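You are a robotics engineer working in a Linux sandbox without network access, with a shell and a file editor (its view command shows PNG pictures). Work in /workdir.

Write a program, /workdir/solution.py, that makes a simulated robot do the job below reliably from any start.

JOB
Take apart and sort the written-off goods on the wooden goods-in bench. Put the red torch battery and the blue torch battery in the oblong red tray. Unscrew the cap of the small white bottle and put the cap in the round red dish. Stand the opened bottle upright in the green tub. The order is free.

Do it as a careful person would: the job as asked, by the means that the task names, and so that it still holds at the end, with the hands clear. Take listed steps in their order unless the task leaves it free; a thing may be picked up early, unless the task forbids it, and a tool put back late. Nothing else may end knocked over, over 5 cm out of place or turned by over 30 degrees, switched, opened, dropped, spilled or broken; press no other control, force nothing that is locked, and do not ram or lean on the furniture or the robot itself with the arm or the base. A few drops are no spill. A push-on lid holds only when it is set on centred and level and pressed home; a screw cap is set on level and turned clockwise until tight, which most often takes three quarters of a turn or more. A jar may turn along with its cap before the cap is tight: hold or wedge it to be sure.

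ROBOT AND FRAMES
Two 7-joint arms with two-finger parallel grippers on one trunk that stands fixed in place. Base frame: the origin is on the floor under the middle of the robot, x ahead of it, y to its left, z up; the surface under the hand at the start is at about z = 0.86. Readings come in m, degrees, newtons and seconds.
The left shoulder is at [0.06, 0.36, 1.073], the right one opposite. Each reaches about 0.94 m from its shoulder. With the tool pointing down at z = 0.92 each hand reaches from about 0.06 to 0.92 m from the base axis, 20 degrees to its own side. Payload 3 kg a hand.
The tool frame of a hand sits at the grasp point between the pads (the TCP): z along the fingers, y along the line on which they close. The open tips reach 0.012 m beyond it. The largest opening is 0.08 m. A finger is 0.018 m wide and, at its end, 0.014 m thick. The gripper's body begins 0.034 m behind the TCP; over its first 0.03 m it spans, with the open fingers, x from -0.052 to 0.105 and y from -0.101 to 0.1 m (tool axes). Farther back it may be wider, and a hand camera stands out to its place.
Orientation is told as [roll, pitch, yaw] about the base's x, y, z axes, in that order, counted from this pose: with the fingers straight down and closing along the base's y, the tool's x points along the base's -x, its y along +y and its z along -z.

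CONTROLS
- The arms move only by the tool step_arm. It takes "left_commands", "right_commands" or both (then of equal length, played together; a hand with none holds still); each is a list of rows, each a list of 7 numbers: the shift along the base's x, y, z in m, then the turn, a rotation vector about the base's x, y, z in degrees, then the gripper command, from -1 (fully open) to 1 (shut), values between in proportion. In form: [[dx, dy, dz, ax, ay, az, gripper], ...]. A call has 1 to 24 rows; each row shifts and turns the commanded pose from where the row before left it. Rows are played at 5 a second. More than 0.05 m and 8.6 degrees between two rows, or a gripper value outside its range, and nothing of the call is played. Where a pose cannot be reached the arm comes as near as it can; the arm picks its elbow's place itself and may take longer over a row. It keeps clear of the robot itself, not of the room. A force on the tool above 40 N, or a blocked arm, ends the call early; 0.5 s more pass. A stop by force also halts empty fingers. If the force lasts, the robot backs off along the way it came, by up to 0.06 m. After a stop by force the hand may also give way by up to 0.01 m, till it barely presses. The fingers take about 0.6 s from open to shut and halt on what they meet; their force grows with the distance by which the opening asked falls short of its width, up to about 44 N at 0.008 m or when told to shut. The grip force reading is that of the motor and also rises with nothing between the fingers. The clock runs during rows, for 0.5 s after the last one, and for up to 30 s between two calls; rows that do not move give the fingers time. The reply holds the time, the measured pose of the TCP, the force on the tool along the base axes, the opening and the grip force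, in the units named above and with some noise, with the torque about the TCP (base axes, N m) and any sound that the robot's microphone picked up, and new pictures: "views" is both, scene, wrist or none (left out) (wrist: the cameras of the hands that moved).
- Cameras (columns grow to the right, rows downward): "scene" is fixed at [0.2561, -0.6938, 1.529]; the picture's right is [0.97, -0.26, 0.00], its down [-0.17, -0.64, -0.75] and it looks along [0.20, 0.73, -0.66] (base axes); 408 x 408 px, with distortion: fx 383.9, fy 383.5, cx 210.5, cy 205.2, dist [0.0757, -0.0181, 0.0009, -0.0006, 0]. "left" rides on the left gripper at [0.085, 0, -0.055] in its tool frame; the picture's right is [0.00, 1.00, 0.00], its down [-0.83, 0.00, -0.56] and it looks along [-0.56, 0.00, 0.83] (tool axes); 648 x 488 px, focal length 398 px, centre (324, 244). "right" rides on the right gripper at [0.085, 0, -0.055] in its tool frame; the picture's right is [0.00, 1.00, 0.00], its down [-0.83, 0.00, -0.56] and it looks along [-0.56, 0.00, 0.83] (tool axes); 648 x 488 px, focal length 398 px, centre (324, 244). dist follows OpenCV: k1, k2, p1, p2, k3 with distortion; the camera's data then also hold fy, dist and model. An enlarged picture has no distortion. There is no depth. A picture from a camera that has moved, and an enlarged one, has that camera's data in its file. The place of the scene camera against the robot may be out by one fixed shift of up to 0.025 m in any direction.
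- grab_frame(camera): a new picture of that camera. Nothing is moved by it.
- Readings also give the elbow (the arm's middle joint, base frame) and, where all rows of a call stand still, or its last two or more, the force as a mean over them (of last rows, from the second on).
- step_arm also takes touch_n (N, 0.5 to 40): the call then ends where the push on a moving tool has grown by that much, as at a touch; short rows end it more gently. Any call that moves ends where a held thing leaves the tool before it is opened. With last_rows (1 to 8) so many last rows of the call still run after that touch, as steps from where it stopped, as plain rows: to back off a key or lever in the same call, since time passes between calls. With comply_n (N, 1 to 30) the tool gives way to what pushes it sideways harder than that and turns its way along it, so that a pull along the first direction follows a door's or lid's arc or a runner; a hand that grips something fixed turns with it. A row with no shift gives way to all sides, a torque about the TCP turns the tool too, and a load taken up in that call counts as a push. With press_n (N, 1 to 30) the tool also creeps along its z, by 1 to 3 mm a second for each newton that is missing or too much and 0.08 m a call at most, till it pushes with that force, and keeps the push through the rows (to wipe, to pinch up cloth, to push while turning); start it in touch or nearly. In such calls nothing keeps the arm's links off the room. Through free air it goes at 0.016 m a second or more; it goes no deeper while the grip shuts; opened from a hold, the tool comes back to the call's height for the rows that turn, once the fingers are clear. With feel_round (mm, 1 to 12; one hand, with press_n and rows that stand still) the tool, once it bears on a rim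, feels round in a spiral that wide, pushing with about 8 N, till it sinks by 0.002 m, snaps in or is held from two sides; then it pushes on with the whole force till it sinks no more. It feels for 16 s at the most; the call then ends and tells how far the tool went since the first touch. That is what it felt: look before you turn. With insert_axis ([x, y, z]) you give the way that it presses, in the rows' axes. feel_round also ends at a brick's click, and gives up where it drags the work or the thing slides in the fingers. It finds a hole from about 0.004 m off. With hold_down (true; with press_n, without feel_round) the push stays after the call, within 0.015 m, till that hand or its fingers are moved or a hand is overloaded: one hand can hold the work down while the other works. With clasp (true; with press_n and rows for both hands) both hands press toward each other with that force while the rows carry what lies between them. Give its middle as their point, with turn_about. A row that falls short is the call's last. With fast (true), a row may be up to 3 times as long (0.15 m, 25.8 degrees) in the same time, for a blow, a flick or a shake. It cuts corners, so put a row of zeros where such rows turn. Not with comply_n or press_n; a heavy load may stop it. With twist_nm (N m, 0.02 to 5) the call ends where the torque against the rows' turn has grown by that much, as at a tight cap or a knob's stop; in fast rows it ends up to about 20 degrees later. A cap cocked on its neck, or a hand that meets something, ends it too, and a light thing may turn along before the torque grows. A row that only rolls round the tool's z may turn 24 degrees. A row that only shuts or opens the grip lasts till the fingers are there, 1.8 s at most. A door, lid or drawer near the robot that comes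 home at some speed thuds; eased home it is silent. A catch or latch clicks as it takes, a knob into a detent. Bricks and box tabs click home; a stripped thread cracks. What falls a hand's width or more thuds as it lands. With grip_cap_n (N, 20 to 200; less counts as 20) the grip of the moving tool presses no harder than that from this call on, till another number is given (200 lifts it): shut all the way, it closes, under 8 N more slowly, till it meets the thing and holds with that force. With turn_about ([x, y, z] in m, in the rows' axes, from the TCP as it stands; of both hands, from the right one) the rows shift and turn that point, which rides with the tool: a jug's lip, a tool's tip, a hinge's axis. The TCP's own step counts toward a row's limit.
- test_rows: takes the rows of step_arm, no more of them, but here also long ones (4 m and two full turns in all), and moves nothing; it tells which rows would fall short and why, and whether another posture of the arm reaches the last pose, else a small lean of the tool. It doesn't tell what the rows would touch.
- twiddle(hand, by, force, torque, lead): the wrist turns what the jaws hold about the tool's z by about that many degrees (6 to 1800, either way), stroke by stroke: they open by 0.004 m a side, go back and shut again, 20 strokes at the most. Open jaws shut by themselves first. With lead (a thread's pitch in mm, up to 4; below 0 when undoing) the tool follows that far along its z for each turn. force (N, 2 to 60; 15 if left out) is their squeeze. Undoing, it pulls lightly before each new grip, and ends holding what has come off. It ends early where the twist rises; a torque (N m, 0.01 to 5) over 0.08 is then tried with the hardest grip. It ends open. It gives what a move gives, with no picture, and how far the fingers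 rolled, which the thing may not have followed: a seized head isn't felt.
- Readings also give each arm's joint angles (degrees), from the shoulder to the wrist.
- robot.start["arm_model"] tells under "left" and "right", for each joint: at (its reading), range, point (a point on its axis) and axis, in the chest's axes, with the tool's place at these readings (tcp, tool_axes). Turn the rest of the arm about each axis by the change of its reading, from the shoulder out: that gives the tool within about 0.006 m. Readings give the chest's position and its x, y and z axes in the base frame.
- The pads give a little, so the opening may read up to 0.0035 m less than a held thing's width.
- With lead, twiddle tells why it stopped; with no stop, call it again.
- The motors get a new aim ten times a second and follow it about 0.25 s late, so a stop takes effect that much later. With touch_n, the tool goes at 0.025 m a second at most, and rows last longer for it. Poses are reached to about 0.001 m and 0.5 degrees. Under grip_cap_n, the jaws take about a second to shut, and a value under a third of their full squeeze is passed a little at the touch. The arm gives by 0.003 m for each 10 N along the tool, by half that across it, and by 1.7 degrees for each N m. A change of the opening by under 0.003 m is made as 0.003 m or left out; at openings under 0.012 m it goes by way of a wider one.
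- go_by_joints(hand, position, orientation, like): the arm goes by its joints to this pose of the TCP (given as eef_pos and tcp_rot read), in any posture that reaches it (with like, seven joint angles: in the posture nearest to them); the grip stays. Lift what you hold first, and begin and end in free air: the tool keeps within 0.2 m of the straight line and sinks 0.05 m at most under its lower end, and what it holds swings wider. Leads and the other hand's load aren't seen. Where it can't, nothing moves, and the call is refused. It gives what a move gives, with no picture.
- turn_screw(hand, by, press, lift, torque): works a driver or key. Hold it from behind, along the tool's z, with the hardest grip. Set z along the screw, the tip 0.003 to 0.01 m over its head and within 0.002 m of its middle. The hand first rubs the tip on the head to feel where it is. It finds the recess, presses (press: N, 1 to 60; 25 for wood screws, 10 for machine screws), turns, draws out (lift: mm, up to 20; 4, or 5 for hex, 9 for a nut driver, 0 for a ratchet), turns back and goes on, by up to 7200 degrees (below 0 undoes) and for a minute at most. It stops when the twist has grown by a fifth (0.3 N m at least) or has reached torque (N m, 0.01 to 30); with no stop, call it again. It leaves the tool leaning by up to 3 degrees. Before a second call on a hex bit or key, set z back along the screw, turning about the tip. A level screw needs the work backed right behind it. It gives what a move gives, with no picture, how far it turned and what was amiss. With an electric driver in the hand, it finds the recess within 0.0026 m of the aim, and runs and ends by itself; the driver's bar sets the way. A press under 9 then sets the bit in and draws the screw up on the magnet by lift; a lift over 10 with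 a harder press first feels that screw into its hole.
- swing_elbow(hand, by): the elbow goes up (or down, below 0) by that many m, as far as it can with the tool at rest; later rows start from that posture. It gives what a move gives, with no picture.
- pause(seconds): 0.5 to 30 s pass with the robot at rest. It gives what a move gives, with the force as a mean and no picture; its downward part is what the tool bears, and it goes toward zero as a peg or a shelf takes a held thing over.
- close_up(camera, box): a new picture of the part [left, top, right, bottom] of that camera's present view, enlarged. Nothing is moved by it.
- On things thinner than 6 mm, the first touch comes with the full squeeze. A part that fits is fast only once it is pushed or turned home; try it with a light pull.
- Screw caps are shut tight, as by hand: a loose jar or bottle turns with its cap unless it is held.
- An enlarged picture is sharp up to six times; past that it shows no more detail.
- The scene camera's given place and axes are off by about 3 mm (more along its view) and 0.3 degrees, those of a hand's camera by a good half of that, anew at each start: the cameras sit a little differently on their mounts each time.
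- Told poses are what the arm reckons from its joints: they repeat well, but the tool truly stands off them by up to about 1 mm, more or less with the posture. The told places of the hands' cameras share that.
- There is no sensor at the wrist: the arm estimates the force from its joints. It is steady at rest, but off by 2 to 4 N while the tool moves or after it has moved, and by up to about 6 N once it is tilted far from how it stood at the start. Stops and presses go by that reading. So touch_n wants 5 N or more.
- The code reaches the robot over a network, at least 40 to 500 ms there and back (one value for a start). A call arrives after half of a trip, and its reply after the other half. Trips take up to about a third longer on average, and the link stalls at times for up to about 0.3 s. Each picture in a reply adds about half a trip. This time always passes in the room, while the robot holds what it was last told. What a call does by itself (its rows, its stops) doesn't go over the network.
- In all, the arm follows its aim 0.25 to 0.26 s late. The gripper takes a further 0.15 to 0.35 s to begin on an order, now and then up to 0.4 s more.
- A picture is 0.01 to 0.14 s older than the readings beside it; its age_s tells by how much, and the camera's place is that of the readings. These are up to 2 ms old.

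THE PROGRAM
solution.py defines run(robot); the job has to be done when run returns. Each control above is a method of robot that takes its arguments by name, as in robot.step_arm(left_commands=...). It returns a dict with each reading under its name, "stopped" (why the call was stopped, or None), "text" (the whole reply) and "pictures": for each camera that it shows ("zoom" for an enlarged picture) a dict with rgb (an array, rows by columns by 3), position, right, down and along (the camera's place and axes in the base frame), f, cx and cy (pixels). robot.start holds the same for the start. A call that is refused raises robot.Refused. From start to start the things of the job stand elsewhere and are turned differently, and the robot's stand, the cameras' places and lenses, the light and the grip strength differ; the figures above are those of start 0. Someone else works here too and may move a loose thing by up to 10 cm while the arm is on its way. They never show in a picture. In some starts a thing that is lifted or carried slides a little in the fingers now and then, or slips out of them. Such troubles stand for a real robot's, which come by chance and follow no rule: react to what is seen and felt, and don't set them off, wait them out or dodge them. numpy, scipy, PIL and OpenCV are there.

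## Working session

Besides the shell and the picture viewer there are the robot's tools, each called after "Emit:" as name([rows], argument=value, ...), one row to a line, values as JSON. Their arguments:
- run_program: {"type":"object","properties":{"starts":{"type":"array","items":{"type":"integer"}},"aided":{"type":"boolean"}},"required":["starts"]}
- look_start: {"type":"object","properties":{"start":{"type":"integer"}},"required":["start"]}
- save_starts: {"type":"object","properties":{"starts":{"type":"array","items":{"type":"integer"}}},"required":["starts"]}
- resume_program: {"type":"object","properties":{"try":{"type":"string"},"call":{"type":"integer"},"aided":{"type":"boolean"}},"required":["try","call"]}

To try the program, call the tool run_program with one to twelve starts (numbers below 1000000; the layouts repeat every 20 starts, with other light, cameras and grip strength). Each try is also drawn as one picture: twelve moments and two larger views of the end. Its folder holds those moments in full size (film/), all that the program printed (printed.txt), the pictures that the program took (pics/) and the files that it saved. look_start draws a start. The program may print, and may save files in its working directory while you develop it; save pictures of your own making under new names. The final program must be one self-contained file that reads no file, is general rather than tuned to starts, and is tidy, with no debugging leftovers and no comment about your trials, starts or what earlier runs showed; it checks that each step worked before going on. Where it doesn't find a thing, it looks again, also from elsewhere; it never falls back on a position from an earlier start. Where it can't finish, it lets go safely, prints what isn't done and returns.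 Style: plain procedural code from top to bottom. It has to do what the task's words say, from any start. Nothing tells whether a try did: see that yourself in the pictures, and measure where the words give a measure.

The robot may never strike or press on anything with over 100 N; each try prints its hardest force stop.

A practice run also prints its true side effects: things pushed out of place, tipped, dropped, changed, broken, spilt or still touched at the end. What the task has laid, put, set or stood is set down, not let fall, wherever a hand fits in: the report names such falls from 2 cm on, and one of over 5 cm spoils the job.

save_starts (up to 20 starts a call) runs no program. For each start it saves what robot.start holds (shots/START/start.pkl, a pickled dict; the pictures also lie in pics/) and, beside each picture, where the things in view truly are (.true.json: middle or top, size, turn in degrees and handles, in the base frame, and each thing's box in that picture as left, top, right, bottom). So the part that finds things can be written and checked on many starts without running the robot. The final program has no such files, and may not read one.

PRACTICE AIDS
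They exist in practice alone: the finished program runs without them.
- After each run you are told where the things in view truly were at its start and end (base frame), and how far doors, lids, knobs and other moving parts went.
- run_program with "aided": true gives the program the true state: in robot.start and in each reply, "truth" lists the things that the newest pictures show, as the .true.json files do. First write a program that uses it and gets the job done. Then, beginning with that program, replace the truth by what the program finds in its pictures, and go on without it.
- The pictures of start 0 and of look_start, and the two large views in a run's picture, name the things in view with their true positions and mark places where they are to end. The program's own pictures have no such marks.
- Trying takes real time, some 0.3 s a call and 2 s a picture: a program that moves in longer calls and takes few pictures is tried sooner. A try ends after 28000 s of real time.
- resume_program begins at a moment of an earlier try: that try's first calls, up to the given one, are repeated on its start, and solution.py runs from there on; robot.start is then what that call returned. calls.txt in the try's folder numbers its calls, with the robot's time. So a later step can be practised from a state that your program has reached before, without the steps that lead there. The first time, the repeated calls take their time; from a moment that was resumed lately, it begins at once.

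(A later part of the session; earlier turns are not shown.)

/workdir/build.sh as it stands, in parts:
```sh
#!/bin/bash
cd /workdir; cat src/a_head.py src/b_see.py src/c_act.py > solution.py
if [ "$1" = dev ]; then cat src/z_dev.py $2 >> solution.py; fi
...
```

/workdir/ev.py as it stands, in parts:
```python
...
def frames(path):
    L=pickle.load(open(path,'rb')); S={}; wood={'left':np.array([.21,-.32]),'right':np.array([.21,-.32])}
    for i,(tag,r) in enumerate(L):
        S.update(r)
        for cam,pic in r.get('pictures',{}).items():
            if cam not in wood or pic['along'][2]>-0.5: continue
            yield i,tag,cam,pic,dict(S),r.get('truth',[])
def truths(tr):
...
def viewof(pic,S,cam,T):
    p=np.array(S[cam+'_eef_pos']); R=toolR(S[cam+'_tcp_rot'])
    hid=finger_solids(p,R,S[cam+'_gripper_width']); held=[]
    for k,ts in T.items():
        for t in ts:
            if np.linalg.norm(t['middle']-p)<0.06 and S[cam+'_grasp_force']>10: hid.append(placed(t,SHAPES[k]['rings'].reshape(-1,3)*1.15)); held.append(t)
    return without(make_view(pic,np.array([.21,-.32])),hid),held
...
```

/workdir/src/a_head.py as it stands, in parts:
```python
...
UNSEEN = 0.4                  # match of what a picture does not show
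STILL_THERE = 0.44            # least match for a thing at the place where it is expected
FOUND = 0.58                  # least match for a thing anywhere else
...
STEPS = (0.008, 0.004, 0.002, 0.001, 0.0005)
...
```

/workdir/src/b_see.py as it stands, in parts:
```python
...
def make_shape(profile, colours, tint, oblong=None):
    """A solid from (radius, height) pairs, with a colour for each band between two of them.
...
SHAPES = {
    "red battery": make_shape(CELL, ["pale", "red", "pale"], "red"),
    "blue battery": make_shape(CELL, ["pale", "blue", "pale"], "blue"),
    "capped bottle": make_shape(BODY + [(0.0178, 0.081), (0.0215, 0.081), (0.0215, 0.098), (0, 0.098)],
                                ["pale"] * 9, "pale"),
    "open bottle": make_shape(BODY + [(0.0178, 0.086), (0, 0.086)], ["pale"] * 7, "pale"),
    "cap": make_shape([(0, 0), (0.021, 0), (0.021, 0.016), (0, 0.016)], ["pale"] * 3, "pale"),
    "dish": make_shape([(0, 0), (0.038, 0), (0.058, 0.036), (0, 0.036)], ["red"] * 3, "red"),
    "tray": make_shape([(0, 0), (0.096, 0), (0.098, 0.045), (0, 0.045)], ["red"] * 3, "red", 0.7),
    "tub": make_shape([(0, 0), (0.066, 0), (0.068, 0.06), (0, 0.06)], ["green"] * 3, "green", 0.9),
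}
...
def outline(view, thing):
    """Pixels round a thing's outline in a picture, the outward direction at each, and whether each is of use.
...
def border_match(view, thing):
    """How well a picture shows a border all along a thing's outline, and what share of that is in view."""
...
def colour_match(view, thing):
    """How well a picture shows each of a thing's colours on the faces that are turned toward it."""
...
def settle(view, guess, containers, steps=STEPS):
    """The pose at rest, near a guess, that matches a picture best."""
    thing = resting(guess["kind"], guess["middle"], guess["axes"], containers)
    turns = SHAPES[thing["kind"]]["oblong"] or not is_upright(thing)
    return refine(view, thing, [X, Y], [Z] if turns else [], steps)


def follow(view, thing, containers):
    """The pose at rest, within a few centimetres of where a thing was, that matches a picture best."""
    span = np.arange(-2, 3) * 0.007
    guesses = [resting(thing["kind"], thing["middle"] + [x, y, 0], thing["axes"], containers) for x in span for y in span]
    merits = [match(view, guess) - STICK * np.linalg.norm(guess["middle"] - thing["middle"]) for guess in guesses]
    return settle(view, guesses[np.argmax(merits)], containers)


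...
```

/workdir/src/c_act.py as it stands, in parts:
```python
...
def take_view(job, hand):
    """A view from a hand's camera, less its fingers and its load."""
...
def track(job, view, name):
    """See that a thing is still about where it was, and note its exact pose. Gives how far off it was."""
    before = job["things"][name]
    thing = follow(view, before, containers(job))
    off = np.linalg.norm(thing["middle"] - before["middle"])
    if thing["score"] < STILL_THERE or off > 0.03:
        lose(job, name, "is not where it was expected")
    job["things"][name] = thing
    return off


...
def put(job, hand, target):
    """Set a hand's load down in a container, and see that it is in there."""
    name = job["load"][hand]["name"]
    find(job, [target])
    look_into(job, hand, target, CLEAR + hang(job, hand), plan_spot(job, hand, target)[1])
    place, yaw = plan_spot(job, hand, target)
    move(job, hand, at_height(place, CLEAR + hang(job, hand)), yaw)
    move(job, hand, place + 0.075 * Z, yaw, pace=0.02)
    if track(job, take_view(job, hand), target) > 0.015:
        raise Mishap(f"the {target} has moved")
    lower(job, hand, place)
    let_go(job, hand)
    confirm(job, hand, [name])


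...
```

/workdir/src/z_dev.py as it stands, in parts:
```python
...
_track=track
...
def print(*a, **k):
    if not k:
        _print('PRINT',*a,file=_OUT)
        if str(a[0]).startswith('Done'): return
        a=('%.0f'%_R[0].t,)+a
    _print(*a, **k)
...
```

```bash
cd /workdir && cat src/z_dev.py && cat t_reach.py && cat trk.py && cat lg.sh && cat showf.py
```

```text
# ---- development wrapper
import pickle, sys, time, traceback
_real_run = run
_LOG = []
_OUT = open('dev.txt', 'w')
def _say(*a): print(*a, file=_OUT); _OUT.flush()
def _where():
    names=[f.name for f in traceback.extract_stack() if f.name in _FUNCS and f.name not in ('run','play','move','wait','set_opening','take_view','attempt','work_on')]
    return '>'.join(names[-3:])
class _Spy:
    def __init__(s, r): s.r=r; s.start=r.start; s.Refused=r.Refused; s.n=0; _LOG.append(('start', r.start)); s.T={}; s.truth=r.start.get('truth',[]); s.t=0
    def __getattr__(s, name):
        def call(**kw):
            if s.n>900: raise SystemExit('too many calls')
            try: r=getattr(s.r,name)(**kw)
            except s.Refused as e: _say('REFUSED',name,e); raise
            s.n+=1; w=_where(); _LOG.append((w,r)); s.t=r.get('time',s.t)
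            h=kw.get('hand') or kw.get('camera') or next((k[:-9] for k in kw if k.endswith('_commands')),None)
            extra=''.join(' ## '+l for l in r['text'].split('\n') if 'heard' in l or 'rolled' in l or 'strokes:' in l)
            if r.get('stopped'): extra+=' STOP '+r['stopped'][:75]
            if h and h+'_eef_pos' in r:
                _say(s.n,r['time'],w,h[0].upper(),r[h+'_eef_pos'],'yaw',round(r[h+'_tcp_rot'][2]),'F',r[h+'_contact_force'],'w',r[h+'_gripper_width'],'g',r[h+'_grasp_force'],'q',np.round(r[h+'_joint angles']).astype(int).tolist(),extra)
            elif extra: _say(s.n,name,extra)
            if r.get('truth'): s.truth=r['truth']
            return r
        return call
_TN={'red battery':'torch battery','blue battery':'torch battery','bottle':'pill bottle','cap':'lid','dish':'ball dish','tray':'faulty goods tray','tub':'food waste tub'}
def _err(job,name,t):
    c=[x for x in job['robot'].truth if x['name']==_TN[name] and 'centre' in x]
    if not c: return ''
    m=t['middle']+(0.048-SHAPES[t['kind']]['height']/2)*t['axes'][:,2]*(name=='bottle')
    x=min(c,key=lambda x:np.linalg.norm(m-x['centre'])); return 'err %s tilt %s'%(((m-x['centre'])*1000).round().astype(int),x.get('tilt'))
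def _desc(job,name,t): return ' '.join(map(str,(name,t['middle'].round(4),'U' if is_upright(t) else 'L%d'%heading(t['axes'][:,2]),round(t.get('score',0),2),_err(job,name,t))))
_note=note
def note(job, view, name, last):
    b=known(job).get(name); _note(job, view, name, last); t=known(job).get(name)
    _say('     note',_desc(job,name,t) if t is not b else name+' -')
_follow=follow; _last=[None]
def follow(*a): _last[0]=_follow(*a); return _last[0]
_track=track
def track(job, view, name):
    try: off=_track(job, view, name)
    except Mishap: _say('     track FAILED',_desc(job,name,_last[0])); raise
    _say('     track',_desc(job,name,_last[0]),'off %.1f'%(off*1000)); return off
_refine=refine; _best=[None]
def refine(*a):
    t=_refine(*a)
    if _best[0] is None or t['score']>_best[0]['score']: _best[0]=t
    return t
_see=see_in_holder
def see_in_holder(job, top, holder):
    _best[0]=None
    try: _see(job, top, holder)
    finally:
        if _best[0]: _say('     in holder',_desc(job,'bottle',_best[0]),'axis',_best[0]['axes'][:,2].round(2))
_print=print; _R=[None]
def print(*a, **k):
    if not k:
        _print('PRINT',*a,file=_OUT)
        if str(a[0]).startswith('Done'): return
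        a=('%.0f'%_R[0].t,)+a
    _print(*a, **k)
_FUNCS={k for k,v in globals().items() if callable(v) and not k.startswith('_')}
def run(robot):
    _R[0]=_Spy(robot)
    try: (globals().get('_test') or _real_run)(_R[0])
    except BaseException: _say(traceback.format_exc()); raise
    finally: pickle.dump(_LOG, open('log.pkl','wb'))
def _job(robot):
    return {"robot": robot, "now": dict(robot.start), "things": {}, "capped": True, "holding force": SQUEEZE,
           "opening": dict.fromkeys(SIDE, WIDE), "load": dict.fromkeys(SIDE), "wood": dict.fromkeys(SIDE, WOOD)}
def _test(robot):
    job=_job(robot)
    for h in SIDE: park(job,h)
    for h in SIDE:
        p=tool_pose(job,h)[0]
        for z,yaw in ((1.03,0),(1.03,90),(1.03,-90)) if h=='left' else ((1.07,0),):
            _say('MAP',h,z,yaw)
            for y in (0.6,0.3,0.1,-0.05,-0.12,-0.2,-0.28):
                line=''
                for x in (0.2,0.27,0.35,0.5,0.65,0.72,0.8,0.86):
                    r=robot.r.test_rows(**{h+'_commands':[[*map(float,np.array([x,y*SIDE[h],z])-p),0,0,yaw,-1]]})
                    t=r['text']; ok='short' not in t or 'no row' in t.lower() or 'none' in t.lower()
                    if (x,y) in ((0.5,0.3),(0.5,-0.28),(0.2,-0.2)) and yaw==0 and h=='left': _say('TXT',x,y,t[:330])
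                    line+=' ok' if ok else ' --'
                _say('MAP %5.2f'%y,line)
# replay tracking on logged frames with truth as the guess: lowest scores per kind/tag
import sys,pickle,os,collections
os.environ['OMP_NUM_THREADS']='1'; os.environ['OPENBLAS_NUM_THREADS']='1'
exec(open('ev.py').read().split("if __name__")[0])
from multiprocessing import Pool
def one(path):
    out=[]; seen=set()
    for i,tag,cam,pic,S,tr in frames(path):
        w=tag.split('>')[-1]
        if w not in('pick','put','look_into'): continue
        p=np.array(S[cam+'_eef_pos']); key=(cam,tuple((p*50).round()),round(S[cam+'_gripper_width']*100))
        if key in seen: continue
        seen.add(key); T=truths(tr); view,held=viewof(pic,S,cam,T); C=[T[c][0] for c in CONTAINERS if c in T]
        for kind,ts in T.items():
            if 'blue' in kind: continue
            for t in ts:
                d=np.linalg.norm((t['middle']-p)[:2])
                if t['middle'][2]>0.92 or any(t is h for h in held): continue
                if not (d<0.03 if w=='pick' and kind not in CONTAINERS else w!='pick' and d<0.08 and (kind in CONTAINERS or 'confirm' in tag)): continue
                g=max((follow(view,dict(t,kind=k,axes=turn(Z,a)@t['axes']),C) for k in ([kind,'blue battery'] if 'red' in kind else [kind]) for a in ([0] if is_upright(t) else range(0,360,20))),key=lambda g:g['score'])
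                out.append(((g['kind']+('' if is_upright(t) else ' L'),('confirm' if 'confirm' in tag else w)),round(g['score'],2),round(np.linalg.norm((g['middle']-t['middle'])[:2])*1000,1),path.split('/')[1][4:]+':%d'%i))
    return out
if __name__=='__main__':
    with Pool(2) as p: R=[r for rs in p.map(one,sys.argv[1:],1) for r in rs]
    D=collections.defaultdict(list)
    for k,*v in R: D[k].append(v)
    for k in sorted(D): v=sorted(D[k]); print(k,len(v),'med',v[len(v)//2][0],'low',[(a,c) for a,b,c in v[:2]],'err max',max((b,c) for a,b,c in v))
#!/bin/bash
# compact log view: lg.sh run from-regex count
sed -e 's/ q \[[^]]*\]//' -e 's/  */ /g' -e 's/stopped in //' -e 's/the force on the tool changed.*/touch/' -e 's/sort_bottle/sb/' -e 's/sort_away/sa/' $1/dev.txt | grep -v -E '^[0-9]+ [0-9.]+ [a-z_>]*(park|travel|rise|turn_down|turn_level) [^S]*$' | sed -n "/$2/,\$p" | head -${3:-30} | cut -c1-150
# showf.py run:pattern:nth ... : the picture before a matching dev.txt line, with colour maps
import pickle,sys,re
exec(open('ev.py').read().split("if __name__")[0])
ims=[]
for a in sys.argv[1:]:
    run,pat,nth=a.split(':'); n=0; hits=[]
    for l in open(f'runs/{run}/dev.txt'):
        m=re.match(r'(\d+) ',l)
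        if m: n=int(m.group(1))
        if re.search(pat,l): hits.append(n)
    n=hits[int(nth)]
    i,tag,cam,pic,S,tr=[f for f in frames(f'runs/{run}/log.pkl') if f[0]>n][0]
    view,held=viewof(pic,S,cam,truths(tr))
    m=(np.dstack([view['red']+view['pale'],view['green']+view['pale'],view['pale']+view['blue']]).clip(0,1)*255*(0.5+0.5*view['open'][...,None])).astype(np.uint8)
    print(a,i,tag,view['wood'].round(2)); ims.append(np.vstack([pic['rgb'],m]))
W=np.hstack(ims); k=min(0.7,1560/W.shape[1])
cv2.imwrite('v/m.png',cv2.resize(W,None,fx=k,fy=k,interpolation=cv2.INTER_AREA)[...,::-1])
```

```bash
cd /workdir && cat ev.py && ls runs && python3 showf.py '009_start3:track FAILED tray:0' '009_start9:track FAILED tray:0' '009_start10:track FAILED tray:0' && grep -n "track.*tray" runs/009_start3/dev.txt | head
```

```text
import pickle, sys, time, glob, numpy as np, cv2
cv2.setNumThreads(1)
exec(open('src/a_head.py').read()+open('src/b_see.py').read())
R0=np.diag([-1.,1,-1])
def toolR(a): return Rotation.from_euler('xyz',a,degrees=True).as_matrix()@R0
NAME={'ball dish':'dish','food waste tub':'tub','faulty goods tray':'tray'}
def frames(path):
    L=pickle.load(open(path,'rb')); S={}; wood={'left':np.array([.21,-.32]),'right':np.array([.21,-.32])}
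    for i,(tag,r) in enumerate(L):
        S.update(r)
        for cam,pic in r.get('pictures',{}).items():
            if cam not in wood or pic['along'][2]>-0.5: continue
            yield i,tag,cam,pic,dict(S),r.get('truth',[])
def truths(tr):
    T={}; tr=[dict(t,centre=[*t['top'][:2],0.86+SHAPES[NAME[t['name']]]['height']/2]) if t['name'] in NAME and 'centre' not in t and 'top' in t else t for t in tr]; tr=[t for t in tr if 'centre' in t and 'size' in t]; d={t['name']:t for t in tr}
    for t in tr:
        n=t['name']; c=np.array(t['centre'])
        if n in NAME: T.setdefault(NAME[n],[]).append(dict(kind=NAME[n],middle=c,axes=turn(Z,t['yaw']+(90 if 'tub' in n else 0))))
        elif n=='torch battery':
            for k in ('red battery','blue battery'): T.setdefault(k,[]).append(dict(kind=k,middle=c-Z*0.001*(t['tilt']<30),axes=turn(Y,t['tilt'])))
        elif n=='pill bottle':
            cap='lid' in d and np.linalg.norm(c-d['lid']['centre'])<0.047
            k='capped bottle' if cap else 'open bottle'
            T[k]=[dict(kind=k,middle=c+Z*(SHAPES[k]['height']/2-0.048)*(t['tilt']<30),axes=turn(Y,t['tilt']))]
        elif n=='lid' and not ('pill bottle' in d and np.linalg.norm(c-d['pill bottle']['centre'])<0.047):
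            T['cap']=[dict(kind='cap',middle=c,axes=np.eye(3))]
    return T
def viewof(pic,S,cam,T):
    p=np.array(S[cam+'_eef_pos']); R=toolR(S[cam+'_tcp_rot'])
    hid=finger_solids(p,R,S[cam+'_gripper_width']); held=[]
    for k,ts in T.items():
        for t in ts:
            if np.linalg.norm(t['middle']-p)<0.06 and S[cam+'_grasp_force']>10: hid.append(placed(t,SHAPES[k]['rings'].reshape(-1,3)*1.15)); held.append(t)
    return without(make_view(pic,np.array([.21,-.32])),hid),held
def draw(im,view,t,col):
    px=outline(view,t)[0]; cv2.polylines(im,[(px*16).astype(np.int32)],True,col,1,cv2.LINE_AA,4)
    cv2.putText(im,'%s %.2f'%(t['kind'][:6],t['score']),tuple(int(v) for v in px.min(0)),0,0.45,col,1)
if __name__=='__main__':
    ims=[]
    want=[('survey',0),('survey',1),('hover b0',1),('over tray',1),('clear',1),('down pill bottle',0),('over dish',1),('over tub',0),('survey',3)]
    F=list(frames(sys.argv[1]))
    for tag,k in want:
        i,tag,cam,pic,S,tr=[f for f in F if f[1]==tag][k]; T=truths(tr); view,held=viewof(pic,S,cam,T)
        im=(pic['rgb']*(0.5+0.5*view['open'][...,None])).astype(np.uint8); s=''
        for kind in SHAPES:
            t0=time.time(); t=search(view,kind,[T[c][0] for c in CONTAINERS if c in T])
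            if t and t['score']>0.3:
                e=min([np.linalg.norm((t['middle']-x['middle'])[:2]) for x in T.get(kind,[])],default=9)
                s+=' | %s %.2f %s e%.0f %.1fs'%(kind,t['score'],'U' if is_upright(t) else 'L',e*1000,time.time()-t0)
                if t['score']>0.45: draw(im,view,t,(0,255,255) if e<0.01 else (255,255,0))
        print(tag,s); ims.append(im)
    W=np.vstack([np.hstack(ims[i:i+3]) for i in (0,3,6)])
    cv2.imwrite('v/m.png',cv2.resize(W,None,fx=.8,fy=.8,interpolation=cv2.INTER_AREA)[...,::-1])
002_start0
003_start1
004_start1
004_start12
004_start2
004_start3
004_start4
004_start6
005_start4
005_start6
006_start4
007_start2
007_start6
007_start7
008_start2
009_start10
009_start2
009_start3
009_start5
009_start8
009_start9
009_start3:track FAILED tray:0 103 sort_away>put [ 0.21 -0.35]
009_start9:track FAILED tray:0 103 sort_away>put [ 0.19 -0.34]
009_start10:track FAILED tray:0 111 sort_away>put [ 0.16 -0.32]
90:     track tray [0.4305 0.2005 0.8825] U 0.65 err [1 1 0] tilt 0 off 0.7
93:     track FAILED tray [0.431  0.2005 0.8825] U 0.41 err [1 1 0] tilt 0
99:     track tray [0.4295 0.2005 0.8825] U 0.67 err [0 1 0] tilt 0 off 1.6
102:     track FAILED tray [0.43   0.2005 0.8825] U 0.41 err [0 1 0] tilt 0
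108:     track tray [0.43   0.2    0.8825] U 0.67 err [0 0 0] tilt 0 off 2.0
111:     track FAILED tray [0.43   0.199  0.8825] U 0.41 err [ 0 -1  0] tilt 0
117:     track tray [0.4305 0.2    0.8825] U 0.65 err [1 0 0] tilt 0 off 2.0
120:     track FAILED tray [0.4305 0.2    0.8825] U 0.4 err [1 0 0] tilt 0
126:     track tray [0.4305 0.2    0.8825] U 0.66 err [1 0 0] tilt 0 off 2.1
129:     track FAILED tray [0.4275 0.2    0.8825] U 0.41 err [-2  0  0] tilt 0
```

View /workdir/v/m.png

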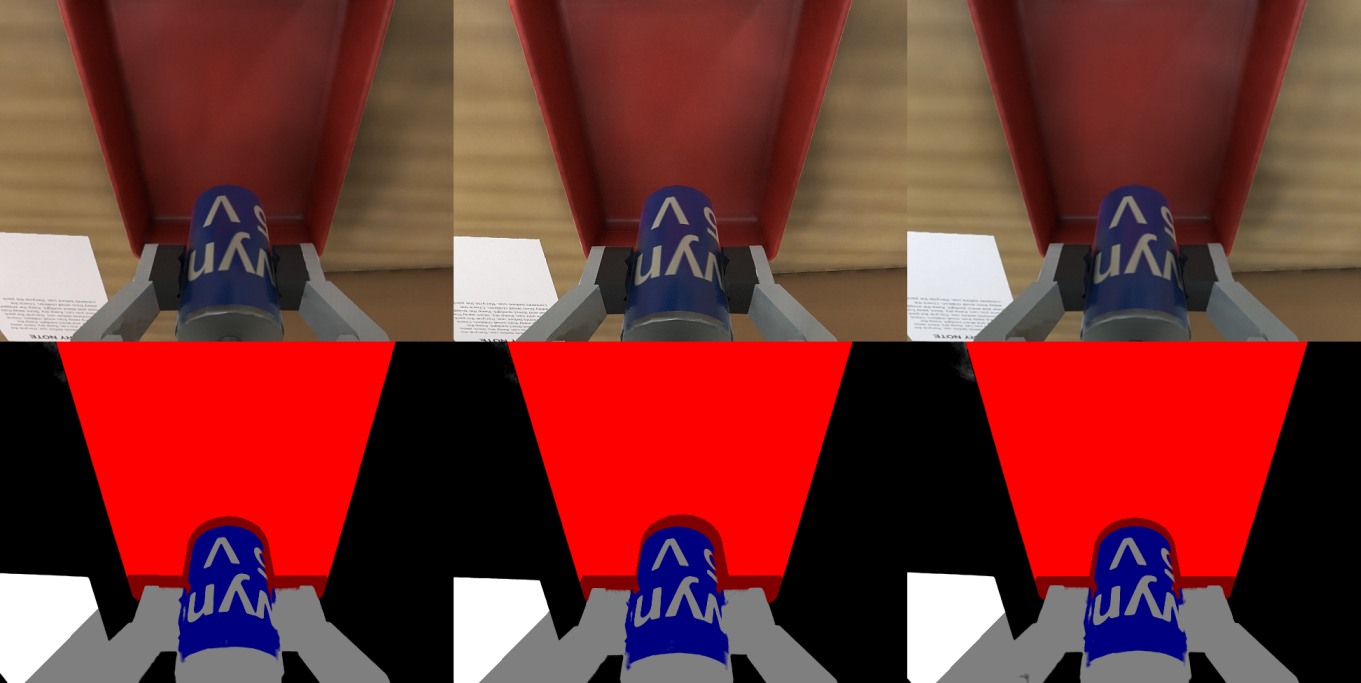

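```bash
cd /workdir && cat > /tmp/d1.py <<'E'
exec(open('ev.py').read().split("if __name__")[0])
i,tag,cam,pic,S,tr=[f for f in frames('runs/009_start3/log.pkl') if f[0]==103][0]
T=truths(tr); view,held=viewof(pic,S,cam,T); t=T['tray'][0]
print([x for x in tr if 'tray' in x['name']])
g=follow(view,t,[]); print(g, border_match(view,g), colour_match(view,g))
px,ow,us=outline(view,g)
im=pic['rgb'].copy()
for p in px: cv2.circle(im,tuple(int(v) for v in p),2,(0,255,255),-1)
print(px.round().tolist())
cv2.imwrite('v/m.png',im[...,::-1])
E
python3 /tmp/d1.py
```

```text
[{'name': 'faulty goods tray', 'top': [0.43, 0.2, 0.864], 'size': [0.18, 0.12], 'yaw': -180.0}, {'name': 'faulty goods tray', 'centre': [0.43, 0.2, 0.882], 'size': [0.2, 0.14, 0.045], 'yaw': -180.0, 'tilt': 0, 'foot_top_z': [0.86, 0.905]}]
{'kind': 'tray', 'axes': array([[-0.99912283,  0.04187565,  0.        ],
       [-0.04187565, -0.99912283,  0.        ],
       [ 0.        ,  0.        ,  1.        ]]), 'middle': array([0.431 , 0.2005, 0.8825]), 'score': 0.4017729163169861} (np.float32(0.4038682), np.float32(0.45833334)) 1.0
[[519.0, 181.0], [515.0, 198.0], [511.0, 214.0], [507.0, 230.0], [503.0, 246.0], [499.0, 262.0], [494.0, 279.0], [490.0, 297.0], [485.0, 316.0], [480.0, 336.0], [472.0, 357.0], [457.0, 371.0], [437.0, 375.0], [415.0, 376.0], [396.0, 376.0], [377.0, 377.0], [359.0, 377.0], [342.0, 378.0], [325.0, 378.0], [307.0, 379.0], [290.0, 379.0], [272.0, 380.0], [252.0, 380.0], [232.0, 380.0], [211.0, 378.0], [196.0, 365.0], [186.0, 346.0], [179.0, 327.0], [173.0, 309.0], [167.0, 292.0], [161.0, 276.0], [156.0, 260.0], [150.0, 245.0], [145.0, 229.0], [139.0, 214.0], [134.0, 198.0], [128.0, 181.0], [122.0, 164.0], [115.0, 144.0], [108.0, 123.0], [99.0, 99.0], [89.0, 72.0], [78.0, 39.0], [64.0, -1.0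], [47.0, -51.0], [38.0, -106.0], [54.0, -142.0], [89.0, -155.0], [129.0, -158.0], [165.0, -161.0], [199.0, -163.0], [232.0, -165.0], [263.0, -167.0], [294.0, -169.0], [325.0, -171.0], [356.0, -173.0], [387.0, -175.0], [421.0, -177.0], [456.0, -179.0], [494.0, -181.0], [535.0, -182.0], [572.0, -171.0], [589.0, -134.0], [584.0, -78.0], [571.0, -26.0], [561.0, 16.0], [552.0, 50.0], [545.0, 78.0], [539.0, 103.0], [533.0, 125.0], [528.0, 145.0], [524.0, 164.0]]
```

View /workdir/v/m.png

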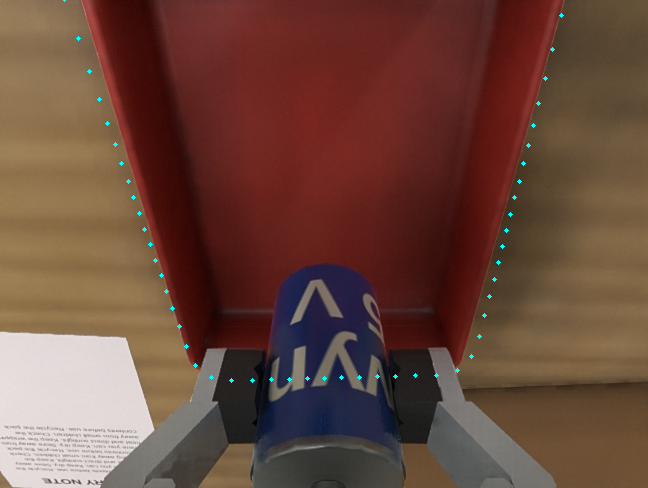

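```bash
cd /workdir && cat > /tmp/fit.py <<'E'
import os,sys
os.environ['OMP_NUM_THREADS']='1'; os.environ['OPENBLAS_NUM_THREADS']='1'
exec(open('ev.py').read().split("if __name__")[0])
kind=sys.argv[1]
F=[]
for run in ['009_start2','009_start3','009_start5','009_start8','009_start10','007_start6']:
    seen=set()
    for i,tag,cam,pic,S,tr in frames(f'runs/{run}/log.pkl'):
        T=truths(tr)
        if kind not in T: continue
        p=np.array(S[cam+'_eef_pos']); t=T[kind][0]
        key=(cam,tuple((p*30).round()))
        if key in seen or np.linalg.norm((t['middle']-p)[:2])>0.2: continue
        seen.add(key)
        view,held=viewof(pic,S,cam,T)
        if border_match(view,t)[1]>0.3: F.append((view,t,tag))
print(len(F))
def shape(p):
    r0,r1,h,ob=p
    col='green' if kind=='tub' else 'red'
    return make_shape([(0,0),(r0,0),(r1,h),(0,h)],[col]*3,col,ob if kind!='dish' else None)
def cost(p,verbose=False):
    SHAPES[kind]=shape(p)
    s=[border_match(v,settle(v,t,[],STEPS[2:]))[0] for v,t,tag in F]
    if verbose: print(np.round(s,2))
    return np.mean(s)
p=np.array({'tray':[0.096,0.098,0.045,0.7],'tub':[0.066,0.068,0.06,0.9],'dish':[0.038,0.058,0.036,1]}[kind]); best=cost(p,True); print(p,best)
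for st in (2,1,0.5):
    imp=True
    while imp:
        imp=False
        for d in ([0,0,0,0.01],[0.001,0.001,0,0],[0.001,0.001,0,-0.007],[0.002,0,0,0],[0,0,0.001,0]):
            if kind=='dish' and d[3]: continue
            for sg in (-1,1):
                q=p+sg*st*np.array(d); c=cost(q)
                if c>best+0.001: p,best,imp=q,c,True; break
    print(st,p.round(4),best,flush=True)
cost(p,True)
E
(python3 /tmp/fit.py tray > /tmp/f1.txt &  python3 /tmp/fit.py tub > /tmp/f2.txt; python3 /tmp/fit.py dish > /tmp/f3.txt; wait); cat /tmp/f1.txt /tmp/f2.txt /tmp/f3.txt
```

```text
44
[0.85 0.85 0.85 0.86 0.82 0.81 0.91 0.75 0.4  0.94 0.9  0.87 0.87 0.75
 0.9  0.73 0.9  0.84 0.82 0.85 0.81 0.77 0.84 0.83 0.91 0.86 0.61 0.92
 0.85 0.92 0.9  0.91 0.95 0.84 0.91 0.92 0.85 0.88 0.85 0.71 0.91 0.96
 0.73 0.9 ]
[0.096 0.098 0.045 0.7  ] 0.8407069
2 [0.1   0.098 0.043 0.7  ] 0.88324684
1 [0.1   0.098 0.043 0.7  ] 0.88324684
0.5 [0.1   0.098 0.043 0.7  ] 0.88324684
[0.87 0.83 0.86 0.85 0.8  0.86 0.91 0.88 0.67 0.92 0.97 0.88 0.86 0.97
 0.89 0.87 0.89 0.84 0.79 0.8  0.83 0.77 0.82 0.82 0.95 0.87 0.97 0.95
 0.88 0.94 0.92 0.95 0.96 0.9  0.95 0.91 0.88 0.92 0.86 0.99 0.9  0.96
 0.85 0.9 ]
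35
[0.87 0.87 0.85 0.84 0.87 0.88 0.86 0.86 0.86 0.83 0.82 0.86 0.86 0.91
 0.9  0.87 0.87 0.92 0.91 0.91 0.91 0.88 0.86 0.91 0.92 0.87 0.87 0.85
 0.83 0.87 0.89 0.88 0.86 0.84 0.89]
[0.066 0.068 0.06  0.9  ] 0.8733085
2 [0.068 0.07  0.058 0.886] 0.9168176
1 [0.068 0.07  0.058 0.886] 0.9168176
0.5 [0.068 0.07  0.058 0.886] 0.9168176
[0.88 0.96 0.89 0.86 0.93 0.96 0.93 0.94 0.94 0.88 0.87 0.92 0.94 0.96
 0.96 0.85 0.8  0.95 0.94 0.95 0.97 0.88 0.78 0.95 0.97 0.93 0.95 0.91
 0.86 0.93 0.95 0.95 0.91 0.88 0.94]
41
[0.82 0.83 0.78 0.76 0.76 0.76 0.81 0.83 0.82 0.74 0.78 0.75 0.76 0.89
 0.83 0.85 0.91 0.85 0.84 0.82 0.84 0.86 0.92 0.98 0.85 0.71 0.85 0.83
 0.83 0.83 0.79 0.83 0.8  0.81 0.91 0.82 0.83 0.82 0.85 0.89 0.82]
[0.038 0.058 0.036 1.   ] 0.8252283
2 [0.036 0.06  0.036 1.   ] 0.9162485
1 [0.036 0.06  0.035 1.   ] 0.92041665
0.5 [0.0365 0.0605 0.0345 1.    ] 0.93241984
[0.91 0.93 0.96 0.97 0.94 0.95 0.95 0.93 0.84 0.94 0.96 0.94 0.94 0.99
 0.95 0.86 0.83 0.78 0.99 0.96 0.97 0.87 0.79 0.76 0.99 0.98 0.99 0.95
 0.94 0.85 0.98 0.99 0.96 0.96 0.98 0.95 0.95 0.92 0.99 0.99 0.96]
```

```bash
cd /workdir && ls shots | head -30 | tr '\n' ' '; python3 - <<'E'
import pickle,glob
for p in sorted(glob.glob('shots/*/start.pkl')):
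    s=pickle.load(open(p,'rb'))
    print(p,{c:(round(v['f'],1),v['cx'],v['cy'],'dist' in v, v['rgb'].shape[:2]) for c,v in s['pictures'].items() if c!='scene'})
E
```

```text
0 1 10 11 12 13 14 15 16 17 18 19 2 3 4 5 6 7 8 9 shots/0/start.pkl {'right': (397.7, 324.0, 244.0, False, (488, 648)), 'left': (397.7, 324.0, 244.0, False, (488, 648))}
shots/1/start.pkl {'right': (397.7, 324.0, 244.0, False, (488, 648)), 'left': (397.7, 324.0, 244.0, False, (488, 648))}
shots/10/start.pkl {'right': (397.7, 324.0, 244.0, False, (488, 648)), 'left': (397.7, 324.0, 244.0, False, (488, 648))}
shots/11/start.pkl {'right': (397.7, 324.0, 244.0, False, (488, 648)), 'left': (397.7, 324.0, 244.0, False, (488, 648))}
shots/12/start.pkl {'right': (397.7, 324.0, 244.0, False, (488, 648)), 'left': (397.7, 324.0, 244.0, False, (488, 648))}
shots/13/start.pkl {'right': (397.7, 324.0, 244.0, False, (488, 648)), 'left': (397.7, 324.0, 244.0, False, (488, 648))}
shots/14/start.pkl {'right': (397.7, 324.0, 244.0, False, (488, 648)), 'left': (397.7, 324.0, 244.0, False, (488, 648))}
shots/15/start.pkl {'right': (397.7, 324.0, 244.0, False, (488, 648)), 'left': (397.7, 324.0, 244.0, False, (488, 648))}
shots/16/start.pkl {'right': (397.7, 324.0, 244.0, False, (488, 648)), 'left': (397.7, 324.0, 244.0, False, (488, 648))}
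shots/17/start.pkl {'right': (397.7, 324.0, 244.0, False, (488, 648)), 'left': (397.7, 324.0, 244.0, False, (488, 648))}
shots/18/start.pkl {'right': (397.7, 324.0, 244.0, False, (488, 648)), 'left': (397.7, 324.0, 244.0, False, (488, 648))}
shots/19/start.pkl {'right': (397.7, 324.0, 244.0, False, (488, 648)), 'left': (397.7, 324.0, 244.0, False, (488, 648))}
shots/2/start.pkl {'right': (397.7, 324.0, 244.0, False, (488, 648)), 'left': (397.7, 324.0, 244.0, False, (488, 648))}
shots/3/start.pkl {'right': (397.7, 324.0, 244.0, False, (488, 648)), 'left': (397.7, 324.0, 244.0, False, (488, 648))}
shots/4/start.pkl {'right': (397.7, 324.0, 244.0, False, (488, 648)), 'left': (397.7, 324.0, 244.0, False, (488, 648))}
shots/5/start.pkl {'right': (397.7, 324.0, 244.0, False, (488, 648)), 'left': (397.7, 324.0, 244.0, False, (488, 648))}
shots/6/start.pkl {'right': (397.7, 324.0, 244.0, False, (488, 648)), 'left': (397.7, 324.0, 244.0, False, (488, 648))}
shots/7/start.pkl {'right': (397.7, 324.0, 244.0, False, (488, 648)), 'left': (397.7, 324.0, 244.0, False, (488, 648))}
shots/8/start.pkl {'right': (397.7, 324.0, 244.0, False, (488, 648)), 'left': (397.7, 324.0, 244.0, False, (488, 648))}
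shots/9/start.pkl {'right': (397.7, 324.0, 244.0, False, (488, 648)), 'left': (397.7, 324.0, 244.0, False, (488, 648))}
```

```bash
cd /workdir && sed -i '/^p=np.array/,$d' /tmp/fit.py && cat >> /tmp/fit.py <<'E'
for p in eval(sys.argv[2]):
    SHAPES[kind]=shape(p)
    s=[border_match(v,settle(v,t,[],STEPS[2:]))[0] for v,t,tag in F]
    print(p,round(np.mean(s),3),np.sort(s)[:4].round(2),flush=True)
E
(python3 /tmp/fit.py tray "[(r,r,h,w/r) for r in (0.098,0.099) for h in (0.045,0.043) for w in (0.0665,0.0675,0.0685)]" > /tmp/f1.txt & python3 /tmp/fit.py tray "[(r,r,h,w/r) for r in (0.097,0.099) for h in (0.044,0.041) for w in (0.067,0.068,0.069)]" > /tmp/f2.txt; wait); cat /tmp/f1.txt /tmp/f2.txt
```

```text
44
(0.098, 0.098, 0.045, 0.6785714285714286) 0.834 [0.69 0.7  0.74 0.77]
(0.098, 0.098, 0.045, 0.6887755102040817) 0.863 [0.69 0.77 0.79 0.8 ]
(0.098, 0.098, 0.045, 0.6989795918367347) 0.858 [0.46 0.67 0.73 0.77]
(0.098, 0.098, 0.043, 0.6785714285714286) 0.804 [0.63 0.64 0.68 0.69]
(0.098, 0.098, 0.043, 0.6887755102040817) 0.844 [0.68 0.7  0.76 0.76]
(0.098, 0.098, 0.043, 0.6989795918367347) 0.873 [0.71 0.77 0.79 0.79]
(0.099, 0.099, 0.045, 0.6717171717171717) 0.829 [0.69 0.7  0.74 0.77]
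(0.099, 0.099, 0.045, 0.6818181818181819) 0.858 [0.69 0.77 0.79 0.81]
(0.099, 0.099, 0.045, 0.6919191919191919) 0.852 [0.46 0.67 0.73 0.76]
(0.099, 0.099, 0.043, 0.6717171717171717) 0.809 [0.64 0.65 0.69 0.69]
(0.099, 0.099, 0.043, 0.6818181818181819) 0.847 [0.69 0.7  0.76 0.77]
(0.099, 0.099, 0.043, 0.6919191919191919) 0.876 [0.71 0.77 0.78 0.79]
44
(0.097, 0.097, 0.044, 0.6907216494845361) 0.834 [0.69 0.7  0.75 0.77]
(0.097, 0.097, 0.044, 0.7010309278350516) 0.862 [0.69 0.77 0.79 0.8 ]
(0.097, 0.097, 0.044, 0.711340206185567) 0.854 [0.43 0.67 0.74 0.75]
(0.097, 0.097, 0.041, 0.6907216494845361) 0.793 [0.57 0.61 0.68 0.69]
(0.097, 0.097, 0.041, 0.7010309278350516) 0.826 [0.67 0.7  0.73 0.73]
(0.097, 0.097, 0.041, 0.711340206185567) 0.856 [0.73 0.76 0.77 0.77]
(0.099, 0.099, 0.044, 0.6767676767676768) 0.839 [0.69 0.7  0.75 0.77]
(0.099, 0.099, 0.044, 0.6868686868686869) 0.867 [0.69 0.77 0.8  0.8 ]
(0.099, 0.099, 0.044, 0.696969696969697) 0.862 [0.43 0.67 0.74 0.75]
(0.099, 0.099, 0.041, 0.6767676767676768) 0.804 [0.57 0.62 0.68 0.68]
(0.099, 0.099, 0.041, 0.6868686868686869) 0.84 [0.67 0.7  0.74 0.74]
(0.099, 0.099, 0.041, 0.696969696969697) 0.874 [0.75 0.76 0.77 0.8 ]
```

```bash
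cd /workdir && python3 - <<'E'
import re
p='src/b_see.py'; s=open(p).read()
s=s.replace('[(0, 0), (0.038, 0), (0.058, 0.036), (0, 0.036)]','[(0, 0), (0.037, 0), (0.06, 0.035), (0, 0.035)]')
s=s.replace('[(0, 0), (0.096, 0), (0.098, 0.045), (0, 0.045)], ["red"] * 3, "red", 0.7)','[(0, 0), (0.098, 0), (0.099, 0.044), (0, 0.044)], ["red"] * 3, "red", 0.687)')
s=s.replace('[(0, 0), (0.066, 0), (0.068, 0.06), (0, 0.06)], ["green"] * 3, "green", 0.9)','[(0, 0), (0.068, 0), (0.0695, 0.059), (0, 0.059)], ["green"] * 3, "green", 0.886)')
open(p,'w').write(s)
p='src/c_act.py'; s=open(p).read()
s=s.replace('def track(job, view, name):','def track(job, view, name, least=STILL_THERE):').replace('if thing["score"] < STILL_THERE or off > 0.03','if thing["score"] < least or off > 0.03')
s=s.replace('track(job, take_view(job, hand), target) > 0.015','track(job, take_view(job, hand), target, PARTLY_SEEN) > 0.015')
open(p,'w').write(s)
p='src/a_head.py'; s=open(p).read()
s=s.replace('STILL_THERE = 0.44 ','PARTLY_SEEN = 0.3             # least match for a container that is too near to be seen whole\nSTILL_THERE = 0.44 ')
open(p,'w').write(s)
p='src/z_dev.py'; s=open(p).read()
s=s.replace('def track(job, view, name):\n    try: off=_track(job, view, name)','def track(job, view, name, *a):\n    try: off=_track(job, view, name, *a)')
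open(p,'w').write(s)
E
cat bm.py | head -40; time python3 bm.py setA.pkl 2
```

```text
import sys,pickle,os
os.environ['OMP_NUM_THREADS']='1'; os.environ['OPENBLAS_NUM_THREADS']='1'
exec(open('ev.py').read().split("if __name__")[0])
from multiprocessing import Pool
F=[f for p in sys.argv[1].split(',') for f in pickle.load(open(p,'rb'))][::int(sys.argv[2])]
KINDS=sys.argv[3].split(',') if len(sys.argv)>3 else list(SHAPES)
def shown(view,t):
    if (t['middle']-view['position'])@view['along']<0.04: return 0
    px=outline(view,t)[0]; return float(sample(view['open'],px).mean())
def one(k):
    f=F[k]; T=truths(f['tr']); view,held=viewof(f['pic'],f['S'],f['cam'],T); res=[]
    C=[T[c][0] for c in CONTAINERS if c in T]
    for kind in KINDS:
        ts=[t for t in T.get(kind,[]) if t['middle'][2]<0.92 and not any(t is h for h in held)]
        other=[t for t in T.get({'open bottle':'capped bottle','capped bottle':'open bottle'}.get(kind),[])]+[t for t in T.get(kind,[]) if t['middle'][2]>=0.92]
        if f['pic']['position'][2]<1.15: continue
        oth=[solid(t,1.1) for k2,tt in T.items() if k2 not in CONTAINERS and k2!=kind and not('bottle' in k2 and 'bottle' in kind) for t in tt if kind not in CONTAINERS and (is_upright(t) or 'cap'==k2) and match(view,t)>0.5 and not ('battery' in kind and 'battery' in k2 and match(view,dict(t,kind=kind))>match(view,t))]
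        t0=time.time(); cs=search(without(view,oth),kind,C); dt=time.time()-t0
        for c in cs:
            e=min([np.linalg.norm((c['middle']-t['middle'])[:2])+(is_upright(c)!=is_upright(t)) for t in ts],default=9)
            c['e']=e; c['twin']=any(np.linalg.norm((c['middle']-t['middle'])[:2])<0.03 for t in other)
        res.append(dict(k=k,kind=kind,cs=cs,vis=max([shown(view,t) for t in ts],default=0),dt=dt,n=len(ts)))
    return res
if __name__=='__main__':
    with Pool(2) as p: R=[r for rs in p.map(one,range(len(F)),1) for r in rs]
    pickle.dump((sys.argv[1],int(sys.argv[2]),R),open('bm.pkl','wb'))
    for kind in KINDS:
        tr=[];fa=[];es=[]
        for r in R:
            if r['kind']!=kind: continue
            good=[c for c in r['cs'] if c['e']<0.018]; bad=[c for c in r['cs'] if c['e']>=0.018 and not c['twin']]
            g=max([c['score'] for c in good],default=0)
            if r['vis']>0.7 and ('battery' not in kind or g>0.3): tr.append((round(g,2),r['k'])); es+= [max(good,key=lambda c:c['score'])['e']] if good else []
            b=max([c['score'] for c in bad],default=0)
            if b>g: fa.append((round(b,2),r['k']))
        tr.sort(); fa.sort(reverse=True)
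        print(kind,'n',len(tr),'med %.2f'%np.median([t[0] for t in tr] or [0]),'e90 %.1f'%(1000*np.percentile(es or [0],90)),'t %.1f'%np.mean([r['dt'] for r in R if r['kind']==kind]),'\n   low',tr[:8],'\n   false',fa[:8])
red battery n 17 med 0.78 e90 4.8 t 0.3 
   low [(0.57, 113), (0.62, 123), (0.7, 74), (0.73, 58), (0.73, 88), (0.75, 76), (0.75, 93), (0.75, 99)] 
   false [(0.67, 134), (0.63, 141), (0.62, 15), (0.6, 71), (0.6, 68), (0.58, 34), (0.58, 14), (0.57, 0)]
blue battery n 14 med 0.80 e90 4.8 t 0.2 
   low [(0.46, 123), (0.49, 140), (0.67, 18), (0.76, 112), (0.77, 88), (0.78, 125), (0.8, 74), (0.8, 130)] 
   false [(0.5, 140), (0.43, 134), (0.17, 35), (0.02, 89), (0.01, 141), (0.01, 131), (0.01, 124), (0.01, 93)]
capped bottle n 9 med 0.93 e90 4.4 t 0.8 
   low [(0.25, 54), (0.9, 38), (0.92, 58), (0.93, 20), (0.93, 40), (0.94, 39), (0.94, 98), (0.95, 76)] 
   false [(0.53, 54), (0.52, 68), (0.51, 123), (0.51, 113), (0.51, 75), (0.51, 19), (0.51, 12), (0.49, 71)]
open bottle n 4 med 0.68 e90 3.8 t 0.8 
   low [(0.59, 99), (0.66, 112), (0.7, 113), (0.93, 88)] 
   false [(0.65, 99), (0.65, 40), (0.63, 74), (0.6, 68), (0.59, 12), (0.54, 141), (0.53, 35), (0.53, 32)]
cap n 4 med 0.00 e90 2.9 t 0.3 
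   low [(0, 15), (0, 71), (0, 74), (0.92, 14)] 
   false [(0.76, 71), (0.68, 19), (0.66, 68), (0.65, 88), (0.63, 15), (0.62, 38), (0.59, 112), (0.59, 99)]
dish n 15 med 0.91 e90 2.8 t 0.1 
   low [(0, 134), (0, 139), (0, 140), (0, 141), (0, 142), (0.9, 20), (0.9, 38), (0.91, 32)] 
   false [(0.54, 89), (0.52, 68), (0.49, 19), (0.48, 131), (0.48, 124), (0.44, 88), (0.44, 75), (0.4, 130)]
tray n 12 med 0.86 e90 4.3 t 0.2 
   low [(0.75, 93), (0.82, 1), (0.83, 18), (0.86, 40), (0.86, 74), (0.86, 99), (0.86, 125), (0.87, 58)] 
   false [(0.5, 98), (0.5, 39), (0.46, 19), (0.45, 34), (0.44, 69), (0.44, 14), (0.41, 54), (0.4, 76)]
tub n 18 med 0.90 e90 3.9 t 0.2 
   low [(0, 35), (0, 139), (0, 141), (0, 142), (0.82, 12), (0.82, 32), (0.82, 71), (0.9, 20)] 
   false [(0.52, 112), (0.46, 125), (0.4, 35)]
real	0m59.999s
user	1m56.567s
sys	0m1.148s
```

```bash
cd /workdir && cat bv.py && cat mkset.py
```

```text
# draw benchmark frames: bv.py kind:k ...
import sys,pickle
exec(open('ev.py').read().split("if __name__")[0])
ps,st,R=pickle.load(open('bm.pkl','rb')); F=[f for p in ps.split(',') for f in pickle.load(open(p,'rb'))][::st]; ims=[]
for a in sys.argv[1:]:
    kind,k=a.split(':'); k=int(k); f=F[k]; T=truths(f['tr']); view,held=viewof(f['pic'],f['S'],f['cam'],T)
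    im=(f['pic']['rgb']*(0.6+0.4*view['open'][...,None])).astype(np.uint8)
    r=[r for r in R if r['k']==k and (r["kind"]==kind or r["kind"].startswith(kind+" "))][0]
    c=max(r['cs'],key=lambda c:c['score'],default=None)
    if c: draw(im,view,c,(0,255,255) if c['e']<0.018 else (255,255,0))
    cv2.putText(im,a+' '+f['run'][4:]+' '+f['tag'][-14:],(4,16),0,0.55,(255,255,255),1); ims.append(im)
while len(ims)%4: ims.append(ims[0]*0)
W=np.vstack([np.hstack(ims[i:i+4]) for i in range(0,len(ims),4)])
cv2.imwrite('v/m.png',cv2.resize(W,None,fx=.6,fy=.6,interpolation=cv2.INTER_AREA)[...,::-1])
# collect frames with truth into a compact set
import pickle,glob,numpy as np,sys,random
exec(open('ev.py').read().split("if __name__")[0])
out=[]
for path in sys.argv[2:]:
    seen=[]; n=0
    for i,tag,cam,pic,S,tr in frames(path):
        if not tr: continue
        if '005_start4' in path and i>262 and cam=='right': continue
        if '005_start6' in path and ((cam=='right' and S['right_gripper_width']<0.0785 and S['right_gripper_width']>0.062 and i>200) or (cam=='left' and 888<i<960)): continue
        T=truths(tr)
        key=np.concatenate([pic['position'],np.array(pic['right'])*0.1,[S[cam+'_gripper_width']],[sum(t['middle'].sum() for ts in T.values() for t in ts)*0.2]])
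        if any(np.linalg.norm(key-k)<0.025 for k in seen): continue
        seen.append(key); n+=1
        out.append(dict(run=path.split('/')[1],i=i,tag=tag,cam=cam,pic=pic,S={k:v for k,v in S.items() if k.startswith(('left','right'))},tr=tr))
    print(path,n)
pickle.dump(out,open(sys.argv[1],'wb'))
```

```bash
cd /workdir && python3 bv.py red:134 red:15 red:71 red:68 red:0 cap:71 cap:19 cap:68 cap:88 cap:15 open:99 open:40
```

```text
(no output)
```

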